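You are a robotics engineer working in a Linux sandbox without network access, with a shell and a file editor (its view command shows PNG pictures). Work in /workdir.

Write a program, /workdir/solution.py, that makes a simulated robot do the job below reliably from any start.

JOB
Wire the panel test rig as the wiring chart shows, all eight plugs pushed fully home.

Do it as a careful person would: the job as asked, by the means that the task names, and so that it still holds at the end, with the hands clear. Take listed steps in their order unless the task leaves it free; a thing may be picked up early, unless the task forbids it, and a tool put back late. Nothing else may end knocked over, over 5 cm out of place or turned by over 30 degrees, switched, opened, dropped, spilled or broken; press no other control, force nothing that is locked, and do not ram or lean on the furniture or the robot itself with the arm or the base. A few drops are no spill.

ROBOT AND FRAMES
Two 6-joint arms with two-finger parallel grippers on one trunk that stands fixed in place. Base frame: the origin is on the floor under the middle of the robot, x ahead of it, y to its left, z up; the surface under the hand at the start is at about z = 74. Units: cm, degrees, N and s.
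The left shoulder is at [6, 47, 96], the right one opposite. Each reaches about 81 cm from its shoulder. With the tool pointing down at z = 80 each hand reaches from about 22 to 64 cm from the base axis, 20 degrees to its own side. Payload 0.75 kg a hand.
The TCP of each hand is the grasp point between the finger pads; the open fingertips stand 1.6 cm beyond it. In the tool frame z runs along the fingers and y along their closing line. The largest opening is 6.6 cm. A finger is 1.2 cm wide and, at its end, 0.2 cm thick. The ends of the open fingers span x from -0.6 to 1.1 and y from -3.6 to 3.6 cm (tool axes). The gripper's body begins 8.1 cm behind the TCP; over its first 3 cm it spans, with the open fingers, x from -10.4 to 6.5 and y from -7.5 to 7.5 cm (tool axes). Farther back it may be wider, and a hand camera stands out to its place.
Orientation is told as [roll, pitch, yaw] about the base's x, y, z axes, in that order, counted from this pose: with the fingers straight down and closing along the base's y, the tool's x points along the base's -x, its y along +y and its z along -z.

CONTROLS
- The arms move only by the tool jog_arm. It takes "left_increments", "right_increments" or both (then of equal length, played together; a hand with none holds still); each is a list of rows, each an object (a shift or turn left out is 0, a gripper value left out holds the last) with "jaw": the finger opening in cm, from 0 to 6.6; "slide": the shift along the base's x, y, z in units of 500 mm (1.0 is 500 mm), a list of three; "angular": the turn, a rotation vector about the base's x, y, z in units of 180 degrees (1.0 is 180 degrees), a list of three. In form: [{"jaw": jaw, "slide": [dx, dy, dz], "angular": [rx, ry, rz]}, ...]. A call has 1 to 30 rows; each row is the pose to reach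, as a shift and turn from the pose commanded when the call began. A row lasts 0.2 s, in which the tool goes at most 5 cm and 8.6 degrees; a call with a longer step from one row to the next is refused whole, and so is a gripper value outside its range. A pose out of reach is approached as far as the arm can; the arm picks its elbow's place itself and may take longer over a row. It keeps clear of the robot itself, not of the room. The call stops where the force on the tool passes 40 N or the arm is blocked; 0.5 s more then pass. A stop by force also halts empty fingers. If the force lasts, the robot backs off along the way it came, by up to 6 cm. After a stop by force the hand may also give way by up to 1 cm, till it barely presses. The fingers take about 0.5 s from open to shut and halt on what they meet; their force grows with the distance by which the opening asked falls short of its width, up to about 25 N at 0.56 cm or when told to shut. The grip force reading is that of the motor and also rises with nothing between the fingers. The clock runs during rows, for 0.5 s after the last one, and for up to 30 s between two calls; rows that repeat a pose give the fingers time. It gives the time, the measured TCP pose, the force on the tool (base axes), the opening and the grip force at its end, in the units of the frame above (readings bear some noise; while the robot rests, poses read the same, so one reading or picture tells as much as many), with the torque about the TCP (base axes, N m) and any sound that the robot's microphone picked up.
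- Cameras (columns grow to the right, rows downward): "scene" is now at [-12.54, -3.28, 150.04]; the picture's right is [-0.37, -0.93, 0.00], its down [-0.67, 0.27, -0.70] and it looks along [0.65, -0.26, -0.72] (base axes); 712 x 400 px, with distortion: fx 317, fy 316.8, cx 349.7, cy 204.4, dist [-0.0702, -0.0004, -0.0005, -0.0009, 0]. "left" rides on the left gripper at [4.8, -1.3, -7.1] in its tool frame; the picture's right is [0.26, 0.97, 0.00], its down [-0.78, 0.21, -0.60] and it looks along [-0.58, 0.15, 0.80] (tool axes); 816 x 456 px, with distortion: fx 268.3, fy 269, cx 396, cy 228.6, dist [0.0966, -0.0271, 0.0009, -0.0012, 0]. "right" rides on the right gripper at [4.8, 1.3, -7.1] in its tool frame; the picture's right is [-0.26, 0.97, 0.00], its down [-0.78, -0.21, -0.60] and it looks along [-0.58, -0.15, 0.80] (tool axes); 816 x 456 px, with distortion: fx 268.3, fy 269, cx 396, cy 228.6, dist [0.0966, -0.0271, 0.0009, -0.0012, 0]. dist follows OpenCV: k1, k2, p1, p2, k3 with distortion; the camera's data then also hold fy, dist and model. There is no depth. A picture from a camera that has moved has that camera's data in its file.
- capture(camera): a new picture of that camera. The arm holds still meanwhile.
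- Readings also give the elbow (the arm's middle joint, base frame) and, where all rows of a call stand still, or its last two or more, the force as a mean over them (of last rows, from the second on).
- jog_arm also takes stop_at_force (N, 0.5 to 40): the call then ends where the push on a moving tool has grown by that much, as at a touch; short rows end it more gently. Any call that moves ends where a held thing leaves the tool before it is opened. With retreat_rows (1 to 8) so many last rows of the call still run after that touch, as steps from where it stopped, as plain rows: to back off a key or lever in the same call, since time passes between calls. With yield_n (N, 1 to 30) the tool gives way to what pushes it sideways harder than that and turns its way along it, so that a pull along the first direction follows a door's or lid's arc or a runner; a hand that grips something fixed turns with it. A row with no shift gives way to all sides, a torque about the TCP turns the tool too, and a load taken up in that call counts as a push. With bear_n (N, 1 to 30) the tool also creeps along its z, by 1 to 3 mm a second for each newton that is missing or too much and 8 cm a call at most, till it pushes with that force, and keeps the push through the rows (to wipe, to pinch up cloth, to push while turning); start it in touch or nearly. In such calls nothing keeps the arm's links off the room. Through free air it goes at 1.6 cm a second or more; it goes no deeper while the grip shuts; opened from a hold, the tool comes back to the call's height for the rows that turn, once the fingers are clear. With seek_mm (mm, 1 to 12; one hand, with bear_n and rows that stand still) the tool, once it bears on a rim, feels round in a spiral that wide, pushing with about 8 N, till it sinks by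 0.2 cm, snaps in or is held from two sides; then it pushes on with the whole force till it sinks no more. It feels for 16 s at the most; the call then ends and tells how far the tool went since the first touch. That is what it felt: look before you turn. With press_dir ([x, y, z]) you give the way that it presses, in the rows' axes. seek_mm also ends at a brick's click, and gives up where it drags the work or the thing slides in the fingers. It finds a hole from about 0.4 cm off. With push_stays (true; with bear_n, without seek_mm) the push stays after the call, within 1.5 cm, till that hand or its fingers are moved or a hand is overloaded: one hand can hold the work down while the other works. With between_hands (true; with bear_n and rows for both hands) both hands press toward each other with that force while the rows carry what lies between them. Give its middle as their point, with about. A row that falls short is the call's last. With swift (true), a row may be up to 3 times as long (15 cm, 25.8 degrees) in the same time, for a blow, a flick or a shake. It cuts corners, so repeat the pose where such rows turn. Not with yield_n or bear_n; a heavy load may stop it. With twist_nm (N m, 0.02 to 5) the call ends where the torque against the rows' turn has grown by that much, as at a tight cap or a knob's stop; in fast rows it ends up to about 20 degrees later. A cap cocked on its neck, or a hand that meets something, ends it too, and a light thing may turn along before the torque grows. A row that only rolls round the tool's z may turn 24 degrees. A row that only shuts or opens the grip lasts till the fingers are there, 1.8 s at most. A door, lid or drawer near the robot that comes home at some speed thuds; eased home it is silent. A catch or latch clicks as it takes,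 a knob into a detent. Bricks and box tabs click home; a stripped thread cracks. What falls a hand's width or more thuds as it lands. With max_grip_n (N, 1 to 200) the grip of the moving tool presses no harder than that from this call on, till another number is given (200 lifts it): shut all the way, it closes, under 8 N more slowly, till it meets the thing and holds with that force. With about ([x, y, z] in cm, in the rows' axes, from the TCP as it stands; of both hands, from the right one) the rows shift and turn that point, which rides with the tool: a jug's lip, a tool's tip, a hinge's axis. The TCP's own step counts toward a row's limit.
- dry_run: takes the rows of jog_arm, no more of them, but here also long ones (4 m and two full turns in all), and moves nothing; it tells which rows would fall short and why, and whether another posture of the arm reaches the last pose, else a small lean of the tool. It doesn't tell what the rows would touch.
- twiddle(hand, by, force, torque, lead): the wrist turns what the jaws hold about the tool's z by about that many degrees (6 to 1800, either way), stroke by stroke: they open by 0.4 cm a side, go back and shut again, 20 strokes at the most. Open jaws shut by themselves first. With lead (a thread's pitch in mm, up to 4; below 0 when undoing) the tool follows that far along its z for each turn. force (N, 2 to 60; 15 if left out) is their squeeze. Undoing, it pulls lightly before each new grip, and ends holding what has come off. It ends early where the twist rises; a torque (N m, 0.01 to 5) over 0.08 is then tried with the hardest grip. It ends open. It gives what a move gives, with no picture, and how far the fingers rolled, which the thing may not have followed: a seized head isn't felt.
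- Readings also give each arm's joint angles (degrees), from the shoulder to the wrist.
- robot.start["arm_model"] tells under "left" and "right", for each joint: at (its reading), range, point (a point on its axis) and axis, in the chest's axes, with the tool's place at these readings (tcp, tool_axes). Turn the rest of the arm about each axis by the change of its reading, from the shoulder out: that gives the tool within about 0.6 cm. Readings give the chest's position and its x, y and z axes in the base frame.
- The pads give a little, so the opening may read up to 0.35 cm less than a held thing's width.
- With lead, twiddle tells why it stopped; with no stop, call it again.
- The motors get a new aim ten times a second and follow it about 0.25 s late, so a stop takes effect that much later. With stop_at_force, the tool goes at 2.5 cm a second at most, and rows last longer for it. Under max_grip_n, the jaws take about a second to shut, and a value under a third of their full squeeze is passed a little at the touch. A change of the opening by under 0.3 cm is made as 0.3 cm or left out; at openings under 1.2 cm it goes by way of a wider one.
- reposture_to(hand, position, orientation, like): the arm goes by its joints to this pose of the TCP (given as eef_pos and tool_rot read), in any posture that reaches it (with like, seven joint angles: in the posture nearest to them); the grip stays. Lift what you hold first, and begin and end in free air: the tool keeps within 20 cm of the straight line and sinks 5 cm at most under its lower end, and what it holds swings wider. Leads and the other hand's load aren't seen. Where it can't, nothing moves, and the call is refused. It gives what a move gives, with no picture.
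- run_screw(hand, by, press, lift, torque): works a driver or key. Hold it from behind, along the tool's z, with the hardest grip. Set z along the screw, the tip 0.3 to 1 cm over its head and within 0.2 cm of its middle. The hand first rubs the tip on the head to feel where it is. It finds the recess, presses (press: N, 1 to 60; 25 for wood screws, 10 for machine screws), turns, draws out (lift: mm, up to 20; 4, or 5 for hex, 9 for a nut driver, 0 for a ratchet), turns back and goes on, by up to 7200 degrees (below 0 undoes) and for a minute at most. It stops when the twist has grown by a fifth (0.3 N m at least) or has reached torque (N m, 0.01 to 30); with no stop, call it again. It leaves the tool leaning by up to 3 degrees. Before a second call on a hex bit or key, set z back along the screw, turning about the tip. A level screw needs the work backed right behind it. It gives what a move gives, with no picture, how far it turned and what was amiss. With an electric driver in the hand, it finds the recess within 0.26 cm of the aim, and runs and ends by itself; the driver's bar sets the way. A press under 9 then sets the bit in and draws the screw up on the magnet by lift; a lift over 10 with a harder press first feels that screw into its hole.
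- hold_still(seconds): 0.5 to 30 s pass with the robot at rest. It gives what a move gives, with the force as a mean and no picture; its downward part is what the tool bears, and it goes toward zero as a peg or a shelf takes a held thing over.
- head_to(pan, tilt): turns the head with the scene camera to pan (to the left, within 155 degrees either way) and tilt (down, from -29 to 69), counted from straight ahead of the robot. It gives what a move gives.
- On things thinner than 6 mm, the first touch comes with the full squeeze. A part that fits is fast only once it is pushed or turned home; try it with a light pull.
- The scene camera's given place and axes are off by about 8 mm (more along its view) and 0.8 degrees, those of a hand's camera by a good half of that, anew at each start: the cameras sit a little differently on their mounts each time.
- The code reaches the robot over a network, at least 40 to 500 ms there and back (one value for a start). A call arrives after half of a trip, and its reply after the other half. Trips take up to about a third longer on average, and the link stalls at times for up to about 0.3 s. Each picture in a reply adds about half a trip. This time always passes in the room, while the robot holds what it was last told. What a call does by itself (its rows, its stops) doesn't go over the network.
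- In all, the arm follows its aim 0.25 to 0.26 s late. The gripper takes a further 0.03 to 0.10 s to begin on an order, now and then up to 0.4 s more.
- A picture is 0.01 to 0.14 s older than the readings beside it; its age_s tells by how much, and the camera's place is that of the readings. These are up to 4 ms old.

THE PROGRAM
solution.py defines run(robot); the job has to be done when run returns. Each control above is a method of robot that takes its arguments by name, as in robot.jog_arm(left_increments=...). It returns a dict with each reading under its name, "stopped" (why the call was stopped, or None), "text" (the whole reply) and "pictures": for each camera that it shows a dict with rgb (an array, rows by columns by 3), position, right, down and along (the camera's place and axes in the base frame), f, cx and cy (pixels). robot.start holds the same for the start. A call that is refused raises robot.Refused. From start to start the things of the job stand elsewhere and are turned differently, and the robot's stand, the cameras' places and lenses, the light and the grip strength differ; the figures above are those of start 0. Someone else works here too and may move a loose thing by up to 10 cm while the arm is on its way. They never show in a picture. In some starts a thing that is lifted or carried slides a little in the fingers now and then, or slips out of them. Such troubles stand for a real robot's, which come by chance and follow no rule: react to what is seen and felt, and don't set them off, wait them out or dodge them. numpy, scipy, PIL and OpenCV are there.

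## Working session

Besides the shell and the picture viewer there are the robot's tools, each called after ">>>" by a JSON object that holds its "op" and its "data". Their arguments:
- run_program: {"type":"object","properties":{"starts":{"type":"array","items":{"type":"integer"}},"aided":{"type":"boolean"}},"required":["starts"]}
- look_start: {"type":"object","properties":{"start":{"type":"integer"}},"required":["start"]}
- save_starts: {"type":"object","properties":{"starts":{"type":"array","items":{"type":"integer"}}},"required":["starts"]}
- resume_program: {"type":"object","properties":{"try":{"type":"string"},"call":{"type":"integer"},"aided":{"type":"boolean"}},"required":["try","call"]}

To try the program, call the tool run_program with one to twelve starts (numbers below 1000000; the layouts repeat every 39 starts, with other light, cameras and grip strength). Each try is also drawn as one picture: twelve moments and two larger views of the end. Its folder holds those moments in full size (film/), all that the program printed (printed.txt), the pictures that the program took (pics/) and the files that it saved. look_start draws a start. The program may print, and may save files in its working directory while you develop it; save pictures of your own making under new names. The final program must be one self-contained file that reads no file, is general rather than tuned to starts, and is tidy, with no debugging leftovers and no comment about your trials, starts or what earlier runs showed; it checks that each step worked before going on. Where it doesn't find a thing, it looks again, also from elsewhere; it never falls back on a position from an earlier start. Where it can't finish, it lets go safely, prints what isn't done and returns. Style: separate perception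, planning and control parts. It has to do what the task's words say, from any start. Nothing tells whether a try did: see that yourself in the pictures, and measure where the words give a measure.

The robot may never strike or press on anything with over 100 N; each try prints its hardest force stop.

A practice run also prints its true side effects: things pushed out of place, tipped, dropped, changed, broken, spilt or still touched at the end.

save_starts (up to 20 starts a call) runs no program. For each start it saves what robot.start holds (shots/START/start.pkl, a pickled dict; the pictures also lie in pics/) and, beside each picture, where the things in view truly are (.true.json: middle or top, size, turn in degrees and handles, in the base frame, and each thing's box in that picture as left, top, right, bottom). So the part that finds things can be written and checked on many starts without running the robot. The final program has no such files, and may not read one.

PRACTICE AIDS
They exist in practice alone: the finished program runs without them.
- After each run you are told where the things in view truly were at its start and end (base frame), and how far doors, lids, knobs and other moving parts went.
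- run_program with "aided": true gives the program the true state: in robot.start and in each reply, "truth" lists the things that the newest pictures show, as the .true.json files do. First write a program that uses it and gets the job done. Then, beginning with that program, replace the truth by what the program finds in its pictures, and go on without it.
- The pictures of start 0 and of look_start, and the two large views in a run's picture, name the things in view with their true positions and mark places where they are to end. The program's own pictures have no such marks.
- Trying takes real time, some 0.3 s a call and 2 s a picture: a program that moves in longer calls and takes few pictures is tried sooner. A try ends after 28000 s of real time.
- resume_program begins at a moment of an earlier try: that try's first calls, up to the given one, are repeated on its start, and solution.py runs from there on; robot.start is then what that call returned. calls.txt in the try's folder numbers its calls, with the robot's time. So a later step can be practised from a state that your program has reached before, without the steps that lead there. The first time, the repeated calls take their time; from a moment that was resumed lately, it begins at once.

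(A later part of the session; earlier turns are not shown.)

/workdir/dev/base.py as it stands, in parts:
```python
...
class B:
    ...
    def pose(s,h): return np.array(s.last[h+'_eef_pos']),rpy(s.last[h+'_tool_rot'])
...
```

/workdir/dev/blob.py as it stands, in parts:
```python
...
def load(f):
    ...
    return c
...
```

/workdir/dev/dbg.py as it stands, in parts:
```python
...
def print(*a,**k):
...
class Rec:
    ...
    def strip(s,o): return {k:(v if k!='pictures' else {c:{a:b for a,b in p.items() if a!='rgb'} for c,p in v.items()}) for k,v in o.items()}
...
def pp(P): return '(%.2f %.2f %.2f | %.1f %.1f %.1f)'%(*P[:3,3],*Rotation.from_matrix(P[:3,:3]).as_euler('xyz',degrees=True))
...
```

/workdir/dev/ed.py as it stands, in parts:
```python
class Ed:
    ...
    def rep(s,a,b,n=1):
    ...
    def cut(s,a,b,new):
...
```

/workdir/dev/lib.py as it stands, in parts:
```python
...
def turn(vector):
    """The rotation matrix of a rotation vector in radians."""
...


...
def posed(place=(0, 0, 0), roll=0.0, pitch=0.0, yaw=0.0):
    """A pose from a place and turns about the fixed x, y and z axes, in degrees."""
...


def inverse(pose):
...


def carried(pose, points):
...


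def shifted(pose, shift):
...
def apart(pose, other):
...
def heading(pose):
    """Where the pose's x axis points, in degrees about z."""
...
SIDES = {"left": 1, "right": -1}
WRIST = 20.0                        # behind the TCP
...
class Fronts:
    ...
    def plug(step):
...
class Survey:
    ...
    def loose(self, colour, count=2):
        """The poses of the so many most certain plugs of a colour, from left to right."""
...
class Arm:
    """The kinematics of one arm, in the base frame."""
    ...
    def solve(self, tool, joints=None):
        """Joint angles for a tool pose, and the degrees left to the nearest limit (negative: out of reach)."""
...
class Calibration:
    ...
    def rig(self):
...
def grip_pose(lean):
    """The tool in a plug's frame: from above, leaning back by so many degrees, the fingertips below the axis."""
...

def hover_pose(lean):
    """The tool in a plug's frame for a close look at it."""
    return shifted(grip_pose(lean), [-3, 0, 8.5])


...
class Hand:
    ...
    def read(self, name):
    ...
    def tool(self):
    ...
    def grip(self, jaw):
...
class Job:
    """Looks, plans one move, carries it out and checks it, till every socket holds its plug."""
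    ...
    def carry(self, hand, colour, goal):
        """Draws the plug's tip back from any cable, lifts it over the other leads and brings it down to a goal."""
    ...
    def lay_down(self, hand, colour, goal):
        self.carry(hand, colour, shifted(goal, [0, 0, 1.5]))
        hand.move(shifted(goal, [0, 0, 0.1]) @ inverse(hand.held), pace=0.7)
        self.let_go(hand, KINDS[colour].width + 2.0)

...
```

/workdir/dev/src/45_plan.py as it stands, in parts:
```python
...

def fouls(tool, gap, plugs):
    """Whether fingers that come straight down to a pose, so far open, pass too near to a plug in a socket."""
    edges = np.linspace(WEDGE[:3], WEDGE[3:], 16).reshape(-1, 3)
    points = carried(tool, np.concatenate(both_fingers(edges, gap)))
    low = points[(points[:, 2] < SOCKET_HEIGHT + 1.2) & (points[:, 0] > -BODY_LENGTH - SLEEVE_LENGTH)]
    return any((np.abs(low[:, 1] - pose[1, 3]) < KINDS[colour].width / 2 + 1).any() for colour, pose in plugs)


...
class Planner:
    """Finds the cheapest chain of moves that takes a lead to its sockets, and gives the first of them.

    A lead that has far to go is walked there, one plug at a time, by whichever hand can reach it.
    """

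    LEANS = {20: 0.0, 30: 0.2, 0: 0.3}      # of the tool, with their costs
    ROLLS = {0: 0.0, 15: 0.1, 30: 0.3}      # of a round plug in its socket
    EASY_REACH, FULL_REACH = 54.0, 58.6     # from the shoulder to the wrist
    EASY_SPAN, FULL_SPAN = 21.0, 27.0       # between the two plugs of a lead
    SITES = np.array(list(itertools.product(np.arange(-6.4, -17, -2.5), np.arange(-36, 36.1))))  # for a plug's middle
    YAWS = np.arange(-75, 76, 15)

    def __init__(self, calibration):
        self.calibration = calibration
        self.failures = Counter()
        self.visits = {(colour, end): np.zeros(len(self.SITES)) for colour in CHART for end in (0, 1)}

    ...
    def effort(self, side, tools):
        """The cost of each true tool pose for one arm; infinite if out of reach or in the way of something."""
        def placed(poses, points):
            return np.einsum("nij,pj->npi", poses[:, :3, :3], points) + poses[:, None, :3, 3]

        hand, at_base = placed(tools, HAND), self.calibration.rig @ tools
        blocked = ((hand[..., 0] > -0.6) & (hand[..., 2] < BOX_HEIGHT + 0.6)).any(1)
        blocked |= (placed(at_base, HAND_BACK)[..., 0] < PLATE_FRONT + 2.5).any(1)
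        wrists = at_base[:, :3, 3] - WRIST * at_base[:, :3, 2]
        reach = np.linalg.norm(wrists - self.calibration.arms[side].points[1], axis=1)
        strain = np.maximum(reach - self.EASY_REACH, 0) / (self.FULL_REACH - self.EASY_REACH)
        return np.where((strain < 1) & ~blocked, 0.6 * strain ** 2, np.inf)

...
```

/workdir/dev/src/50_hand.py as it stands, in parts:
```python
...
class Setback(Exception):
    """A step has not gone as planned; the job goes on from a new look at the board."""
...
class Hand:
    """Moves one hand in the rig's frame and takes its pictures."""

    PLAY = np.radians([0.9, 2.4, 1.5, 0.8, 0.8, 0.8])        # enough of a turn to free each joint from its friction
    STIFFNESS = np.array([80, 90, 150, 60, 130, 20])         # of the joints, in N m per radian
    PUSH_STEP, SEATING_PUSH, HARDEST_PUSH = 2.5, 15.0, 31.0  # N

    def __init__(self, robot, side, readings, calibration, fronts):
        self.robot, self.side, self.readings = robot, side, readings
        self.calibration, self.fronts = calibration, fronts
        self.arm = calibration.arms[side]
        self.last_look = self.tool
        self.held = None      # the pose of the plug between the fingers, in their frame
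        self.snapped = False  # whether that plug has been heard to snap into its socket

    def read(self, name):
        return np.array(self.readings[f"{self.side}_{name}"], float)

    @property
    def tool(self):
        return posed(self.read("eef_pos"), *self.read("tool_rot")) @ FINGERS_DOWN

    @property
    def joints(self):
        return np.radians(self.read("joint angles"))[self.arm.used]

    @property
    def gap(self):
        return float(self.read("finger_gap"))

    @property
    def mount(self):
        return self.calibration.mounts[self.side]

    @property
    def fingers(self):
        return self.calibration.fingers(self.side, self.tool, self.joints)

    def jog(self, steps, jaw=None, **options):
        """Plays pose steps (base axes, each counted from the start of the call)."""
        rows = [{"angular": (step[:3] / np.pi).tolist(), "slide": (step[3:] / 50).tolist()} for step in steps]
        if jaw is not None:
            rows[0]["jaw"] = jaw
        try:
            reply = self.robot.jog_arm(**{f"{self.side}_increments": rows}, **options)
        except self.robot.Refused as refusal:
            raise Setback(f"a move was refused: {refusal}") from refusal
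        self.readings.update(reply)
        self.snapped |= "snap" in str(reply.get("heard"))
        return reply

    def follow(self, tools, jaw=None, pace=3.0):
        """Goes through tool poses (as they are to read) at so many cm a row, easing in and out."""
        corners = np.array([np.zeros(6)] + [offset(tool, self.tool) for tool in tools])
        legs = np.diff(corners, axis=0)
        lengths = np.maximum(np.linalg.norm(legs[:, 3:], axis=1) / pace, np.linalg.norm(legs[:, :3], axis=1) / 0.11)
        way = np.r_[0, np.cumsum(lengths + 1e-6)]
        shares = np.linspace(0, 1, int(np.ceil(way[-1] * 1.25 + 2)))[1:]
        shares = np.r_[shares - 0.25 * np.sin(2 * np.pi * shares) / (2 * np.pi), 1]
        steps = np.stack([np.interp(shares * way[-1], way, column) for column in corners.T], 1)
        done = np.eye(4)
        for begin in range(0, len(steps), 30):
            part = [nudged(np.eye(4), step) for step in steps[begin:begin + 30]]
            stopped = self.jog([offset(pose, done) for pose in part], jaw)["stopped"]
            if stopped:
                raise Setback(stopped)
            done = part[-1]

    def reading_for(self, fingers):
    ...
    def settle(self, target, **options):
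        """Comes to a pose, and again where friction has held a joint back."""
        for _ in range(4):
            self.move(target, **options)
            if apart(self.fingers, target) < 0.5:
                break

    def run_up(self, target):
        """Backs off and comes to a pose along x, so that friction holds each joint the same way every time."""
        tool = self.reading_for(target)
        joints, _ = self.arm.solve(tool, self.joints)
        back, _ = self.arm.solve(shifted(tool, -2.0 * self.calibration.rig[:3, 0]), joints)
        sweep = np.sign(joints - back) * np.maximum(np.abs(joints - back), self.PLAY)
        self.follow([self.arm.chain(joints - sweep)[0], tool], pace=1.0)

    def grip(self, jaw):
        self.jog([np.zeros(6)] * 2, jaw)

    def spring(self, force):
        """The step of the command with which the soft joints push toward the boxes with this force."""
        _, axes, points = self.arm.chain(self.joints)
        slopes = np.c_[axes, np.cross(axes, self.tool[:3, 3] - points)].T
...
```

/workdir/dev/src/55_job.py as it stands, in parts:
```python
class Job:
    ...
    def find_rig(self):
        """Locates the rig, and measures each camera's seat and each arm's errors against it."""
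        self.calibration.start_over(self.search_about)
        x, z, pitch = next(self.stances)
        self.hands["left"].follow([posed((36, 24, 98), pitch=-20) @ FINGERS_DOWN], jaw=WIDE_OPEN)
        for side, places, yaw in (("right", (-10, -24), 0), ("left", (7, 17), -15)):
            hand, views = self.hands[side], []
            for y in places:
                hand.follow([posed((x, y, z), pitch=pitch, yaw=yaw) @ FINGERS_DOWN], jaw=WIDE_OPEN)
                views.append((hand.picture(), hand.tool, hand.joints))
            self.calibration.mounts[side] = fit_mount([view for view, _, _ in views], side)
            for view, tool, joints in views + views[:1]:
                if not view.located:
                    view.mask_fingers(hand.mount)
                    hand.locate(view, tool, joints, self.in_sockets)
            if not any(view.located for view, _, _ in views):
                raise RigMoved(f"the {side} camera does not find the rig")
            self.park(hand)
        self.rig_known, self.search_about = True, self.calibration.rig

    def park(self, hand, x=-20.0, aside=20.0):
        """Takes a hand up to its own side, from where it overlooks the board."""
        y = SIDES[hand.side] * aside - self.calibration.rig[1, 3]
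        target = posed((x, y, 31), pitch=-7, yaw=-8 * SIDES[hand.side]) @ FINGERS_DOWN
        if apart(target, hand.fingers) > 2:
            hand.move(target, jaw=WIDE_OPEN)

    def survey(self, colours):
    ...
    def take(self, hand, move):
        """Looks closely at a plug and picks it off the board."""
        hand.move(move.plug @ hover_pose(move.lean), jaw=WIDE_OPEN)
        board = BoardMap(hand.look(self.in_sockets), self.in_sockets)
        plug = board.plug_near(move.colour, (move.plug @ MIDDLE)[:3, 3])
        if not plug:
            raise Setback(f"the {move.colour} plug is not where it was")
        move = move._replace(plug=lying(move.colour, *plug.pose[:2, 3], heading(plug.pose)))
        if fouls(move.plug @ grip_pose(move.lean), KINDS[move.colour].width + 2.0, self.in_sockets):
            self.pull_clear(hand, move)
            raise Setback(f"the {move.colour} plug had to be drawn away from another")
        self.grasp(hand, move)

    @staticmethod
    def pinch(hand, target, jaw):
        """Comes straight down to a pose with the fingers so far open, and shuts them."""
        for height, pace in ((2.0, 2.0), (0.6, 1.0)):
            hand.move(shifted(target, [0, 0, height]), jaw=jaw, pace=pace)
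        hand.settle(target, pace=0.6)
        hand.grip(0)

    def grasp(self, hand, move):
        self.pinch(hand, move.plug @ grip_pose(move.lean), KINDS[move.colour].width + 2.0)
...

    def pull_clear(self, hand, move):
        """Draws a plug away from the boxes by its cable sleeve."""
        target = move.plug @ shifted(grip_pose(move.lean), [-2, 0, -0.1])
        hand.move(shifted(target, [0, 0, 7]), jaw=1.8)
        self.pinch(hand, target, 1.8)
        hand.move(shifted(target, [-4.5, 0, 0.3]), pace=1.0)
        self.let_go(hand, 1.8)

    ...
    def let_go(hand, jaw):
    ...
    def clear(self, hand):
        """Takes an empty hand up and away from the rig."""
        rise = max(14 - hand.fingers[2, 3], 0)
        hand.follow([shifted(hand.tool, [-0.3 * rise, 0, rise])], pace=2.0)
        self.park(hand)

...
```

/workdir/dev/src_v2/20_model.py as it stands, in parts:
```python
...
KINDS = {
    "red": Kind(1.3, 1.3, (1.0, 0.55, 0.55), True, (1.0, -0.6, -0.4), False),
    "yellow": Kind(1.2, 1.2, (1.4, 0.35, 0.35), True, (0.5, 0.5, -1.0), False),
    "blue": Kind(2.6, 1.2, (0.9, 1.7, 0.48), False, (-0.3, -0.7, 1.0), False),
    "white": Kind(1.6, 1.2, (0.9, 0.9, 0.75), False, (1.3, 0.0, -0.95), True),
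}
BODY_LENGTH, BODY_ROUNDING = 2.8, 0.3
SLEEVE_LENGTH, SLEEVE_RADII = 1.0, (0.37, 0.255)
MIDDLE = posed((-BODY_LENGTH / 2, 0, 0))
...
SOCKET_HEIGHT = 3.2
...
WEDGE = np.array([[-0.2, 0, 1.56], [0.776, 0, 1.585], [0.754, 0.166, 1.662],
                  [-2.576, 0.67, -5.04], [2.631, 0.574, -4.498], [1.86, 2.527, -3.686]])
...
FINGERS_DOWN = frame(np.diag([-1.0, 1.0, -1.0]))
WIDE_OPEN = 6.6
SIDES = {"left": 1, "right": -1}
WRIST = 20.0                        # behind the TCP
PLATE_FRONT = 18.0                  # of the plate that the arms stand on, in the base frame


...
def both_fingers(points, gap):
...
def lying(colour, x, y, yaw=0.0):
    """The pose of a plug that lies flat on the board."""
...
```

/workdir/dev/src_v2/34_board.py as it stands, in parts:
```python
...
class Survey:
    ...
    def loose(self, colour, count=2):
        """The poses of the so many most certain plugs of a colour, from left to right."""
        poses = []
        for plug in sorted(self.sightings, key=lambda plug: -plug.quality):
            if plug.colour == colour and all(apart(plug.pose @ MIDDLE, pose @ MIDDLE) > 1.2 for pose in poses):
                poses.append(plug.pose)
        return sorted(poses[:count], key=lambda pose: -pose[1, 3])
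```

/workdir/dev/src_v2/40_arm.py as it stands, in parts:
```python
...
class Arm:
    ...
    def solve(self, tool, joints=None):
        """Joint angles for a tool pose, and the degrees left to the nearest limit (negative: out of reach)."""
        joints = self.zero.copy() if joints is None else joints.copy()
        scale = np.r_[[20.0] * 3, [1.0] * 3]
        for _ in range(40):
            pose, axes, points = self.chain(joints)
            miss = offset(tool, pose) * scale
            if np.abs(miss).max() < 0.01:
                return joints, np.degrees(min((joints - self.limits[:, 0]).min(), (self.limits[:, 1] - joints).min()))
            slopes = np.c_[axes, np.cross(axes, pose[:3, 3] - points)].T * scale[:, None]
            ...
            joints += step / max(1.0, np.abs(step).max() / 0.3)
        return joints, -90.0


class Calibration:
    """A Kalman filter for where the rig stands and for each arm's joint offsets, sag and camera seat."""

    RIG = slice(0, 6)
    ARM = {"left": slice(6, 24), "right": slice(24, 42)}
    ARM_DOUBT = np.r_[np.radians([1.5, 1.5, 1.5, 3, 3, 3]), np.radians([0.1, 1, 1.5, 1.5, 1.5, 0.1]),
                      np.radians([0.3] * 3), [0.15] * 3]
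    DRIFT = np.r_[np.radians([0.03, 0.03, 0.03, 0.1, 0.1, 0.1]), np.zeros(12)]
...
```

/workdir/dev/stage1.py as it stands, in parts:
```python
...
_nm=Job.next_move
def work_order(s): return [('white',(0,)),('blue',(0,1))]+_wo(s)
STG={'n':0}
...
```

```bash
cd /workdir && cat > dev/t48.py <<'P'
# planned in-plane wrist bend of past moves
import glob,re,os,pickle,sys
exec(open('dev/lib.py').read())
def bend(arm,tool):
    wrist=tool[:3,3]-WRIST*tool[:3,2]; ray=wrist-arm.points[1]; reach=np.linalg.norm(ray)
    out=ray[:2]/np.linalg.norm(ray[:2])
    fore=np.arcsin(-ray[2]/reach)+np.arccos(min(reach/60.6,1))
    return np.degrees(np.arctan2(-tool[2,2],tool[:2,2]@out)-fore)
out=[]
for d in sorted(glob.glob('runs/02[5-9]_*')+glob.glob('runs/03*')):
    if not os.path.exists(d+'/log.pkl') or not os.path.exists(d+'/trace.txt'): continue
    start=pickle.load(open(d+'/log.pkl','rb'))[0][2]; arms={s:Arm(start,s) for s in SIDES}
    for l in open(d+'/trace.txt'):
        P=[posed(v[:3],*v[3:]) for v in (list(map(float,g)) for g in re.findall(r'\((\S+) (\S+) (\S+) \| (\S+) (\S+) (\S+)\)',l))] if l.startswith(('rig','MOVE')) else None
        if l.startswith('rig'): rig=P[0]
        if l.startswith('MOVE') and P:
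            _,c,s,_,lean=l.split()[:5]; lean=int(lean)
            T=[rig@p@t for p in P for t in (grip_pose(lean),hover_pose(lean))]
            b=[bend(arms[s],t) for t in T]; j=np.degrees(arms[s].solve(T[0])[0])
            out.append((min(b),np.round(b),np.round(j[3:5]),os.path.basename(d),l[5:100].strip()))
out.sort(key=lambda o:o[0]); print(len(out))
for o in out[:30]: print('%.1f'%o[0],*o[1:])
P
python3 dev/t48.py
```

```text
566
-7.3 [-7. 10.  6. 18.] [-16.  -9.] 035_start162 yellow right lean 30 (-13.44 -10.88 0.60 | -0.1 0.0 25.4) -> (-15.19 8.70 0.60 | 0.0 0.0 30.2)
0.9 [ 1. 15.  1. 17.] [-90.  12.] 031_start142 white right lean 30 (-0.95 -14.16 0.60 | -0.0 0.1 3.3) -> (0.00 -25.00 3.20 | 0.0 0.0 0.0) end
1.1 [ 2. 16.  1. 17.] [-87.  13.] 031_start142 white right lean 30 (-0.91 -14.24 0.60 | -0.0 0.1 1.3) -> (0.00 -25.00 3.20 | 0.0 0.0 0.0) end
2.3 [ 2. 26.  3. 26.] [-84.   9.] 035_start163 yellow right lean 20 (-6.55 -31.62 0.60 | -0.0 0.0 -20.3) -> (-7.50 -20.96 0.60 | 0.0 0.0 1.7)
3.0 [ 3. 25.  6. 25.] [-78.   8.] 035_start163 yellow right lean 20 (-6.51 -22.54 0.60 | -0.0 0.0 -1.0) -> (-10.10 -9.47 0.60 | 0.0 0.0 22.1)
3.2 [ 4. 26.  3. 26.] [-75.   9.] 025_start105 yellow right lean 20 (-6.52 -31.68 0.60 | -0.0 0.0 -22.1) -> (-7.50 -20.96 0.60 | 0.0 0.0 1.7)
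3.5 [ 3. 27.  6. 27.] [-77.   9.] 025_start89 yellow right lean 20 (-6.47 -31.51 0.60 | -0.0 0.0 -14.5) -> (-7.50 -20.95 0.60 | 0.0 0.0 2.0)
3.8 [ 4. 26.  6. 25.] [-71.   8.] 025_start105 yellow right lean 20 (-6.50 -22.59 0.60 | -0.0 0.0 -1.9) -> (-10.10 -9.47 0.60 | 0.0 0.0 22.1)
4.4 [ 4. 28.  5. 27.] [-76.  12.] 025_start100 yellow right lean 20 (-6.52 -31.69 0.60 | -0.0 0.0 -22.1) -> (-7.50 -20.95 0.60 | 0.0 0.0 2.2)
5.1 [ 5. 24. 22. 34.] [-40.   5.] 025_start105 yellow right lean 20 (-10.11 -9.28 0.60 | -0.1 -0.0 30.8) -> (-7.63 5.58 0.60 | 0.0 0.0 24.6) e
5.2 [ 5. 24. 23. 35.] [-54.   7.] 035_start163 yellow right lean 20 (-10.03 -9.40 0.60 | -0.1 0.0 27.8) -> (-7.63 5.58 0.60 | 0.0 0.0 24.7) en
5.2 [ 5. 27.  9. 27.] [-70.  11.] 025_start100 yellow right lean 20 (-6.46 -22.58 0.60 | -0.0 0.0 -1.5) -> (-10.10 -9.47 0.60 | 0.0 0.0 22.1)
6.1 [ 6. 27. 10. 27.] [-64.  11.] 025_start89 yellow right lean 20 (-6.55 -22.58 0.60 | -0.0 0.0 -0.9) -> (-10.10 -9.47 0.60 | 0.0 0.0 22.1)
6.4 [ 6. 24. 26. 37.] [-44.   7.] 025_start100 yellow right lean 20 (-10.23 -9.45 0.60 | 0.0 -0.1 33.1) -> (-7.63 5.58 0.60 | 0.0 0.0 24.5) en
6.4 [ 6. 25.  9. 25.] [-54.   9.] 025_start88 yellow right lean 20 (-6.66 -22.49 0.60 | -0.0 0.0 -1.0) -> (-10.10 -9.48 0.60 | 0.0 0.0 21.9)
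7.0 [ 7. 25.  8. 25.] [-44.   8.] 033_start142 yellow right lean 20 (-6.48 -22.57 0.60 | -0.0 0.0 -1.5) -> (-10.10 -9.47 0.60 | 0.0 0.0 22.2)
7.1 [ 7. 24. 12. 26.] [-37.   8.] 031_start142 yellow right lean 20 (-5.93 -22.42 0.60 | -0.0 0.0 1.1) -> (-7.61 -7.46 0.60 | 0.0 0.0 22.7) en
7.1 [ 7. 27. 10. 34.] [-60.  12.] 025_start88 yellow right lean 20 (-6.68 -31.75 0.60 | -0.0 0.1 -23.5) -> (-15.04 -18.32 0.60 | 0.0 0.0 -13.
7.4 [ 7. 26.  8. 32.] [-51.  10.] 033_start142 yellow right lean 20 (-6.54 -31.63 0.60 | -0.0 0.1 -20.9) -> (-15.04 -18.33 0.60 | 0.0 0.0 -13.
7.5 [11. 26.  7. 30.] [-22.  11.] 033_start150 yellow right lean 20 (-6.38 -31.67 0.60 | -0.0 0.1 -21.0) -> (-15.09 -18.49 0.60 | 0.0 0.0 -20.
8.0 [ 8. 25. 27. 38.] [-37.   9.] 025_start89 yellow right lean 20 (-10.22 -9.42 0.60 | 0.0 0.1 31.7) -> (-7.63 5.58 0.60 | 0.0 0.0 24.6) end
9.3 [ 9. 28. 15. 36.] [-55.  14.] 025_start94 yellow right lean 20 (-6.53 -31.62 0.60 | -0.0 0.0 -21.1) -> (-15.04 -18.33 0.60 | 0.0 0.0 -13.
9.3 [ 9. 27. 13. 28.] [-52.  13.] 025_start73 yellow right lean 20 (-6.57 -22.53 0.60 | -0.1 0.0 -0.5) -> (-10.10 -9.47 0.60 | 0.0 0.0 22.1)
9.4 [ 9. 27. 13. 28.] [-52.  13.] 033_start151 yellow right lean 20 (-6.52 -22.59 0.60 | -0.1 0.0 -1.3) -> (-10.10 -9.47 0.60 | 0.0 0.0 22.1)
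9.6 [10. 28. 14. 36.] [-53.  14.] 034_start152 yellow right lean 20 (-6.54 -31.74 0.60 | -0.0 0.0 -21.7) -> (-15.04 -18.35 0.60 | 0.0 0.0 -14.
9.6 [10. 25. 11. 26.] [-9.  9.] 033_start150 yellow right lean 20 (-6.52 -22.56 0.60 | -0.0 0.0 -1.0) -> (-7.58 -9.54 0.60 | 0.0 0.0 19.1) e
9.6 [10. 20. 22. 32.] [-48.  13.] 035_start164 blue right lean 30 (-13.06 9.66 0.60 | 0.3 0.2 26.1) -> (0.00 -1.80 3.20 | 0.0 0.0 0.0) end 0
9.7 [10. 27. 13. 27.] [-47.  13.] 025_start94 yellow right lean 20 (-6.50 -22.55 0.60 | -0.1 0.0 -1.0) -> (-10.10 -9.47 0.60 | 0.0 0.0 22.1)
9.8 [10. 29. 17. 38.] [-55.  15.] 025_start90 yellow right lean 20 (-6.57 -31.73 0.60 | -0.0 0.0 -20.9) -> (-15.04 -18.35 0.60 | 0.0 0.0 -14.
9.9 [10. 27. 12. 27.] [-45.  13.] 034_start152 yellow right lean 20 (-6.50 -22.61 0.60 | -0.1 0.0 -1.4) -> (-10.10 -9.47 0.60 | 0.0 0.0 22.2)
```

```bash
cd /workdir/dev && cp -r src src_v3 && python3 - <<'P'
from ed import Ed
with Ed('src/20_model.py') as e:
    e.rep('''WRIST = 20.0                        # behind the TCP
''','''WRIST = 20.0                        # behind the TCP
ARM_LENGTH = 60.6                   # from the shoulder to the wrist, with the elbow halfway
''')
with Ed('src/40_arm.py') as e:
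    e.rep('''        return joints, -90.0

''','''        return joints, -90.0

    def wrists(self, tools):
        """For each tool pose: the wrist's distance from the shoulder, and its downward bend in degrees."""
        rays = tools[:, :3, 3] - WRIST * tools[:, :3, 2] - self.points[1]
        reach, outward = np.linalg.norm(rays, axis=1), rays[:, :2] / np.linalg.norm(rays[:, :2], axis=1, keepdims=True)
        forearm = np.arcsin(-rays[:, 2] / reach) + np.arccos(np.minimum(reach / ARM_LENGTH, 1))
        return reach, np.degrees(np.arctan2(-tools[:, 2, 2], (tools[:, :2, 2] * outward).sum(1)) - forearm)

''')
with Ed('src/34_board.py') as e:
    e.rep('''        return sorted(poses[:count], key=lambda pose: -pose[1, 3])
''','''        return sorted(poses[:count], key=lambda pose: -pose[1, 3])

    def besides(self, colour, pose):
        """The clear sightings of all plugs but this one."""
        return [plug for plug in self.sightings
                if plug.quality > 0.75 and (plug.colour != colour or apart(plug.pose @ MIDDLE, pose @ MIDDLE) > 1.2)]
''')
with Ed('src/45_plan.py') as e:
    e.cut('def fouls(','def work_order(','''def way_out(move, in_sockets, loose):
    """The shift, in its own frame, that a plug needs if another is in the way of the fingers that come down on it."""
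    tool, gap = move.plug @ grip_pose(move.lean), KINDS[move.colour].width + 2.0
    edges = np.linspace(WEDGE[:3], WEDGE[3:], 16).reshape(-1, 3)
    points = carried(tool, np.concatenate(both_fingers(edges, gap)))
    low = points[(points[:, 2] < SOCKET_HEIGHT + 1.2) & (points[:, 0] > -BODY_LENGTH - SLEEVE_LENGTH)]
    if any((np.abs(low[:, 1] - pose[1, 3]) < KINDS[colour].width / 2 + 1).any() for colour, pose in in_sockets):
        return np.array([-4.5, 0, 0])
    for (side, tip), other in itertools.product(zip((1, -1), both_fingers(WEDGE[:3], gap)), loose):
        local = np.abs(carried(inverse(other.pose @ MIDDLE) @ tool, tip))[:, :2]
        if (local < [BODY_LENGTH / 2, KINDS[other.colour].width / 2]).all(1).any():
            return np.array([-1, -2.5 * side, 0])
    return None


''')
    e.rep('''    EASY_SPAN, FULL_SPAN''','''    LEAST_BEND = 3.0                        # of the wrist; past straight, the forearm would roll over
    EASY_SPAN, FULL_SPAN''')
    e.rep('''        wrists = at_base[:, :3, 3] - WRIST * at_base[:, :3, 2]
        reach = np.linalg.norm(wrists - self.calibration.arms[side].points[1], axis=1)
''','''        reach, bend = self.calibration.arms[side].wrists(at_base)
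''')
    e.rep('''np.where((strain < 1) & ~blocked, 0.6''','''np.where((strain < 1) & (bend > self.LEAST_BEND) & ~blocked, 0.6''')
with Ed('src/50_hand.py') as e:
    e.rep('''    def jog(self, steps, jaw=None, **options):
''','''    @property
    def rolled_over(self):
        """Whether the forearm is upside down, which leaves the wrist too little room to turn."""
        return abs(self.joints[3]) > np.radians(110)

    def call(self, control, **arguments):
        try:
            reply = control(**arguments)
        except self.robot.Refused as refusal:
            raise Setback(f"a move was refused: {refusal}") from refusal
        self.readings.update(reply)
        self.snapped |= "snap" in str(reply.get("heard"))
        return reply

    def jog(self, steps, jaw=None, **options):
''')
    e.cut('''        try:
            reply = self.robot.jog_arm(''','''    def follow(''','''        return self.call(self.robot.jog_arm, **{f"{self.side}_increments": rows}, **options)

''')
    e.rep('''            self.move(target, **options)
            if apart(self.fingers, target) < 0.5:
                break
''','''            self.move(target, **options)
            if np.linalg.norm(self.read("force")) > self.BLOCKED:
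                raise Setback(f"something is in the {self.side} hand's way")
            if apart(self.fingers, target) < 0.5:
                break

    def rise(self, height):
        """Goes up to a height above the board, and a little back."""
        way = max(height - self.fingers[2, 3], 0)
        self.follow([shifted(self.tool, [-0.3 * way, 0, way])], pace=2.0)

    def reposture(self, target):
        """Goes to a pose by the joints, into a posture like that at the start."""
        tool = self.calibration.reading_for(self.side, target)[0] @ inverse(FINGERS_DOWN)
        self.call(self.robot.reposture_to, hand=self.side, position=tool[:3, 3].tolist(),
                  orientation=Rotation.from_matrix(tool[:3, :3]).as_euler("xyz", degrees=True).tolist(),
                  like=self.robot.start[f"{self.side}_joint angles"])
''')
    e.rep('''31.0  # N
''','''31.0  # N
    BLOCKED = 22.0                                           # N, more than the joints' friction gives
''')
with Ed('src/55_job.py') as e:
    e.rep('''        if apart(target, hand.fingers) > 2:
            hand.move(target, jaw=WIDE_OPEN)
''','''        if hand.rolled_over:
            hand.rise(22)
            hand.reposture(target)
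        if apart(target, hand.fingers) > 2 or hand.gap < WIDE_OPEN - 0.5:
            hand.move(target, jaw=WIDE_OPEN)
''')
    e.cut('''        move = move._replace(plug=lying(''','''        self.grasp(hand, move)

    @staticmethod''','''        others = self.last_survey.besides(move.colour, move.plug)
        move = move._replace(plug=lying(move.colour, *plug.pose[:2, 3], heading(plug.pose)))
        shift = way_out(move, self.in_sockets, others)
        if shift is not None:
            self.pull_clear(hand, move, shift)
            raise Setback(f"the {move.colour} plug had to be drawn away from another")
''')
    e.cut('''    def pull_clear(''','''    @staticmethod
    def check_grip''','''    def pull_clear(self, hand, move, shift):
        """Draws a plug over the board by its cable sleeve."""
        sleeve = shifted(grip_pose(move.lean), [-2, 0, -0.1])
        hand.move(move.plug @ shifted(sleeve, [0, 0, 7]), jaw=1.8)
        self.pinch(hand, move.plug @ sleeve, 1.8)
        hand.move(move.plug @ shifted(sleeve, shift + [0, 0, 0.3]), pace=1.0)
        self.let_go(hand, 1.8)

''')
    e.cut('''        rise = max(14 - hand''','''        self.park(hand)

    def withdraw''','''        hand.rise(14)
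''')
P
cat ed.py; diff -r src_v3 src | grep -c '^[<>]'; sed -n '/def take/,/def check_grip/p' src/55_job.py; cat stage1.py
```

```text
class Ed:
    def __init__(s,p): s.p='/workdir/dev/'+p; s.s=open(s.p).read()
    def rep(s,a,b,n=1):
        assert s.s.count(a)==n,(s.s.count(a),a)
        s.s=s.s.replace(a,b); return s
    def cut(s,a,b,new):
        i=s.s.index(a); j=s.s.index(b,i) if b else len(s.s); s.s=s.s[:i]+new+s.s[j:]; return s
    def __enter__(s): return s
    def __exit__(s,t,*a):
        if t is None: open(s.p,'w').write(s.s)
93
    def take(self, hand, move):
        """Looks closely at a plug and picks it off the board."""
        hand.move(move.plug @ hover_pose(move.lean), jaw=WIDE_OPEN)
        board = BoardMap(hand.look(self.in_sockets), self.in_sockets)
        plug = board.plug_near(move.colour, (move.plug @ MIDDLE)[:3, 3])
        if not plug:
            raise Setback(f"the {move.colour} plug is not where it was")
        others = self.last_survey.besides(move.colour, move.plug)
        move = move._replace(plug=lying(move.colour, *plug.pose[:2, 3], heading(plug.pose)))
        shift = way_out(move, self.in_sockets, others)
        if shift is not None:
            self.pull_clear(hand, move, shift)
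            raise Setback(f"the {move.colour} plug had to be drawn away from another")
        self.grasp(hand, move)

    @staticmethod
    def pinch(hand, target, jaw):
        """Comes straight down to a pose with the fingers so far open, and shuts them."""
        for height, pace in ((2.0, 2.0), (0.6, 1.0)):
            hand.move(shifted(target, [0, 0, height]), jaw=jaw, pace=pace)
        hand.settle(target, pace=0.6)
        hand.grip(0)

    def grasp(self, hand, move):
        self.pinch(hand, move.plug @ grip_pose(move.lean), KINDS[move.colour].width + 2.0)
        self.check_grip(hand, move.colour)
        hand.held = between_fingers(inverse(hand.fingers) @ move.plug)

    def pull_clear(self, hand, move, shift):
        """Draws a plug over the board by its cable sleeve."""
        sleeve = shifted(grip_pose(move.lean), [-2, 0, -0.1])
        hand.move(move.plug @ shifted(sleeve, [0, 0, 7]), jaw=1.8)
        self.pinch(hand, move.plug @ sleeve, 1.8)
        hand.move(move.plug @ shifted(sleeve, shift + [0, 0, 0.3]), pace=1.0)
        self.let_go(hand, 1.8)

    @staticmethod
    def check_grip(hand, colour):


# staged: lay a plug beside a socket that is filled next
_wo=work_order
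_nm=Job.next_move
def work_order(s): return [('white',(0,)),('blue',(0,1))]+_wo(s)
STG={'n':0}
def _next(j,colour,ends):
    m=_nm(j,colour,ends)
    if colour=='white' and m.end==0 and STG['n']==0:
        STG['n']=1; j.moves['white']=99
        dy,yaw={0:(-5.4,0),1:(-4.8,20),2:(-5.6,-30)}[int(abs(R.start['left_eef_pos'][0])*100)%3]
        return m._replace(goal=lying('white',-1.5,dy,yaw),end=None)
    return m
Job.next_move=_next
_nw=Job.needs_work
def _needs(j,colour,ends):
    if j.moves['white']>=99 and j.is_home(('blue',0)): j.moves['white']=0
    if STG['n']==1 and j.is_home(('white',0)): return False
    return _nw(j,colour,ends)
Job.needs_work=_needs
```

```bash
cd /workdir/dev && python3 - <<'P'
from ed import Ed
with Ed('src/55_job.py') as e:
    e.rep('''        if apart(target, hand.fingers) > 2 or hand.gap < WIDE_OPEN - 0.5:
''','''        elif apart(target, hand.fingers) > 2:
''')
    e.rep('KINDS[move.colour].width + 2.0','opening(move.colour)')
    e.rep('KINDS[colour].width + 2.0','opening(colour)')
with Ed('src/45_plan.py') as e:
    e.rep('KINDS[move.colour].width + 2.0','opening(move.colour)')
    e.rep('''def hover_pose(''','''def opening(colour):
    """How far the fingers are open when they come down on a plug."""
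    return KINDS[colour].width + 2.0


def hover_pose(''')
P
cat > stage3.py <<'P'


# staged: roll the right forearm over once; then lay a blue plug against the loose red one
STG={'n':0}
_fr=Job.find_rig
def _find(j):
    _fr(j)
    if STG.get('flipped'): return
    STG['flipped']=True; h=j.hands['right']
    plug=inverse(j.calibration.rig)@posed((41.5,-33.7,75.6),yaw=26)
    h.move(plug@hover_pose(33)); print('FLIP0',h.read('joint angles'))
    for dz in (3.5,2.0): h.follow([j.calibration.rig@shifted(plug@grip_pose(33),[0,0,dz])],pace=1.0); print('FLIP1',h.read('joint angles'))
    h.follow([shifted(h.tool,[-2,0,0])],pace=1.0); print('FLIP2',h.read('joint angles'),h.rolled_over)
    j.park(h); print('FLIP3',h.read('joint angles'),pp(h.fingers))
Job.find_rig=_find
_wo=work_order
_nm=Job.next_move
def work_order(s): return [('red',(1,)),('blue',(0,1)),('red',(0,1))]
def _next(j,colour,ends):
    m=_nm(j,colour,ends)
    if colour=='blue' and STG['n']==0:
        STG['n']=1; red=j.last_survey.loose('red',1)[0]
        dx,dy,yaw={0:(0.5,-2.15,5),1:(-0.8,2.2,-5),2:(0,-2.3,-10)}[int(abs(R.start['left_eef_pos'][0])*100)%3]
        goal=lying('blue',red[0,3]+dx,red[1,3]+dy,heading(red)+yaw); print('STAGED',pp(goal))
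        return m._replace(goal=goal,end=None,plug=j.last_survey.loose('blue')[1])
    return m
Job.next_move=_next
_ld=Job.lay_down
def _lay(j,hand,colour,goal):
    if STG['n']!=1: return _ld(j,hand,colour,goal)
    STG['n']=2; j.carry(hand,colour,shifted(goal,[0,0,1.7])); hand.grip(3.2); hand.rise(9)
Job.lay_down=_lay
P
cd .. && dev/build.sh dev/dbg.py dev/stage3.py && awk 'length>120' dev/lib.py; python3 -m pyflakes dev/lib.py 2>/dev/null | head
```

```text
(no output)
```

>>> {"op": "run_program", "data": {"starts": [162,7,21,37], "aided": true}}

```text
start 162: the program ran to its end; ended at 689 s after 364 calls; force stops 0; side effects: none; picture: runs/036_start162/film.png
truly, at the start (base frame, cm): blue signal lead middle [38.3, 5.2, 75.3]; blue plug middle [48.5, 9.5, 75.6], turned -91.0 degrees; blue plug middle [48.4, 0.5, 75.6], turned -91.0 degrees; red power lead middle [38.0, -12.9, 75.3]; red plug middle [48.3, -8.5, 75.6], turned -91.0 degrees; red plug middle [48.2, -17.5, 75.6], turned -91.0 degrees; white lamp lead middle [37.8, -30.8, 75.3]; white plug middle [48.0, -26.5, 75.6], turned -91.0 degrees; white plug middle [47.9, -35.5, 75.6], turned -91.0 degrees; yellow keypad lead middle [37.5, -48.8, 75.3]; yellow plug middle [48.0, -44.5, 75.6], turned -91.0 degrees; yellow plug middle [47.9, -53.5, 75.6], turned -91.0 degrees; panel test rig middle [47.0, -22.0, 78.3], turned -91.0 degrees
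truly, at the end (base frame, cm): blue signal lead middle [45.5, -30.4, 76.6]; blue plug middle [54.9, -24.0, 78.2], turned -91.0 degrees; blue plug middle [54.7, -40.1, 78.1], turned -91.0 degrees; red power lead middle [44.9, -15.4, 77.6]; red plug middle [39.4, -9.0, 75.8], turned 123.0 degrees; red plug middle [55.0, -13.2, 78.1], turned -90.0 degrees; white lamp lead middle [38.1, -31.2, 75.3]; white plug middle [48.3, -26.6, 75.6], turned -91.0 degrees; white plug middle [48.3, -35.6, 75.6], turned -88.0 degrees; yellow keypad lead middle [37.9, -48.9, 75.3]; yellow plug middle [48.4, -44.6, 75.6], turned -91.0 degrees; yellow plug middle [48.3, -53.6, 75.6], turned -91.0 degrees; panel test rig middle [47.3, -22.1, 78.3], turned -90.0 degrees
Setback: the blue plug had to be drawn away from another.
Setback: the red lead cannot be reached.
Setback: the red lead cannot be reached.
Setback: the red lead cannot be reached.
Setback: the red lead cannot be reached.
Setback: the red lead cannot be reached.
Setback: the red lead cannot be reached.
Setback: the red lead cannot be reached.
Setback: the red lead cannot be reached.
Not done: red plug in supply OUT, yellow plug in keypad OUT, yellow plug in tester KEYS, white plug in tester LAMP, white plug in panel LAMP.
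calls 364 MB 183 pics 89 cpu 48 time 688.8

start 7: the program ran to its end; ended at 954 s after 426 calls; force stops 0; side effects: none; picture: runs/036_start7/film.png
truly, at the start (base frame, cm): blue signal lead middle [24.9, 11.0, 75.3]; blue plug middle [35.1, 15.4, 75.6], turned -91.0 degrees; blue plug middle [35.0, 6.4, 75.6], turned -91.0 degrees; red power lead middle [24.7, -7.0, 75.3]; red plug middle [34.9, -2.6, 75.6], turned -91.0 degrees; red plug middle [34.8, -11.6, 75.6], turned -91.0 degrees; white lamp lead middle [24.5, -25.0, 75.3]; white plug middle [34.7, -20.6, 75.6], turned -91.0 degrees; white plug middle [34.6, -29.6, 75.6], turned -91.0 degrees; yellow keypad lead middle [24.2, -43.0, 75.3]; yellow plug middle [34.7, -38.6, 75.6], turned -91.0 degrees; yellow plug middle [34.6, -47.6, 75.6], turned -91.0 degrees; panel test rig middle [33.7, -16.1, 78.3], turned -91.0 degrees; wiring chart middle [62.7, -22.2, 87.3], turned -92.0 degrees
truly, at the end (base frame, cm): blue signal lead middle [34.6, -21.4, 77.3]; blue plug middle [41.3, -17.9, 78.2], turned -92.0 degrees; blue plug middle [41.1, -34.1, 78.2], turned -92.0 degrees; red power lead middle [36.1, -1.1, 77.7]; red plug middle [41.7, 11.2, 78.2], turned -88.0 degrees; red plug middle [41.4, -7.2, 78.1], turned -91.0 degrees; white lamp lead middle [24.5, -24.9, 75.3]; white plug middle [34.7, -20.6, 75.6], turned -91.0 degrees; white plug middle [34.4, -28.5, 75.6], turned -83.0 degrees; yellow keypad lead middle [24.3, -43.0, 75.3]; yellow plug middle [34.7, -39.2, 75.6], turned -93.0 degrees; yellow plug middle [34.7, -47.6, 75.6], turned -91.0 degrees; panel test rig middle [33.8, -16.1, 78.3], turned -91.0 degrees
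Setback: the blue plug had to be drawn away from another.
Setback: the rig is not where it was.
Setback: the rig is not where it was.
Setback: the rig is not where it was.
Setback: the rig is not where it was.
Setback: the red plug had to be drawn away from another.
Not done: yellow plug in keypad OUT, yellow plug in tester KEYS, white plug in tester LAMP, white plug in panel LAMP.
calls 426 MB 189 pics 102 cpu 71 time 953.5

start 21: the program ran to its end; ended at 414 s after 239 calls; force stops 0; side effects: none; picture: runs/036_start21/film.png
truly, at the start (base frame, cm): blue signal lead middle [27.5, 24.2, 75.3]; blue plug middle [37.6, 28.7, 75.6], turned -90.0 degrees; blue plug middle [37.7, 19.7, 75.6], turned -90.0 degrees; red power lead middle [27.5, 6.2, 75.3]; red plug middle [37.7, 10.7, 75.6], turned -90.0 degrees; red plug middle [37.7, 1.7, 75.6], turned -90.0 degrees; white lamp lead middle [27.6, -11.8, 75.3]; white plug middle [37.7, -7.3, 75.6], turned -90.0 degrees; white plug middle [37.8, -16.3, 75.6], turned -90.0 degrees; yellow keypad lead middle [27.6, -29.8, 75.3]; yellow plug middle [38.0, -25.3, 75.6], turned -90.0 degrees; yellow plug middle [38.1, -34.3, 75.6], turned -90.0 degrees; panel test rig middle [36.7, -2.8, 78.3], turned -90.0 degrees; wiring chart middle [65.9, 2.2, 87.3], turned -90.0 degrees
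truly, at the end (base frame, cm): blue signal lead middle [34.5, -12.6, 76.6]; blue plug middle [44.2, -4.6, 78.2], turned -90.0 degrees; blue plug middle [44.3, -20.8, 78.2], turned -90.0 degrees; red power lead middle [34.7, 15.4, 76.4]; red plug middle [44.2, 24.8, 78.2], turned -90.0 degrees; red plug middle [44.2, 6.3, 78.2], turned -90.0 degrees; white lamp lead middle [27.6, -11.8, 75.3]; white plug middle [37.7, -7.3, 75.6], turned -90.0 degrees; white plug middle [37.8, -16.3, 75.6], turned -90.0 degrees; yellow keypad lead middle [27.6, -29.8, 75.3]; yellow plug middle [38.0, -25.2, 75.6], turned -90.0 degrees; yellow plug middle [38.1, -34.3, 75.6], turned -90.0 degrees; panel test rig middle [36.7, -2.8, 78.3], turned -90.0 degrees
Setback: something is in the left hand's way.
Setback: the blue plug had to be drawn away from another.
Not done: yellow plug in keypad OUT, yellow plug in tester KEYS, white plug in tester LAMP, white plug in panel LAMP.
calls 239 MB 177 pics 52 cpu 32 time 413.7

start 37: the program ran to its end; ended at 515 s after 264 calls; force stops 0; side effects: none; picture: runs/036_start37/film.png
truly, at the start (base frame, cm): blue signal lead middle [33.7, 19.5, 75.3]; blue plug middle [43.8, 24.0, 75.6], turned -90.0 degrees; blue plug middle [43.8, 15.0, 75.6], turned -90.0 degrees; red power lead middle [33.7, 1.5, 75.3]; red plug middle [43.9, 6.0, 75.6], turned -90.0 degrees; red plug middle [43.9, -3.0, 75.6], turned -90.0 degrees; white lamp lead middle [33.7, -16.5, 75.3]; white plug middle [43.8, -12.0, 75.6], turned -90.0 degrees; white plug middle [43.8, -21.0, 75.6], turned -90.0 degrees; yellow keypad lead middle [33.7, -34.5, 75.3]; yellow plug middle [44.1, -30.0, 75.6], turned -90.0 degrees; yellow plug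 middle [44.1, -39.0, 75.6], turned -90.0 degrees; panel test rig middle [42.8, -7.5, 78.3], turned -90.0 degrees; wiring chart middle [74.1, 1.4, 87.3], turned -79.0 degrees
truly, at the end (base frame, cm): blue signal lead middle [40.6, -17.4, 76.6]; blue plug middle [50.4, -9.4, 78.2], turned -89.0 degrees; blue plug middle [50.4, -25.5, 78.2], turned -91.0 degrees; red power lead middle [40.9, 10.8, 76.5]; red plug middle [50.4, 20.0, 78.3], turned -89.0 degrees; red plug middle [50.5, 1.5, 78.2], turned -90.0 degrees; white lamp lead middle [33.7, -16.5, 75.3]; white plug middle [43.9, -12.0, 75.6], turned -90.0 degrees; white plug middle [43.9, -21.0, 75.6], turned -90.0 degrees; yellow keypad lead middle [33.7, -34.5, 75.3]; yellow plug middle [44.1, -30.0, 75.6], turned -90.0 degrees; yellow plug middle [44.1, -39.0, 75.6], turned -90.0 degrees; panel test rig middle [42.9, -7.5, 78.3], turned -90.0 degrees
Setback: the blue plug had to be drawn away from another.
Not done: yellow plug in keypad OUT, yellow plug in tester KEYS, white plug in tester LAMP, white plug in panel LAMP.
calls 264 MB 176 pics 53 cpu 30 time 514.9
```

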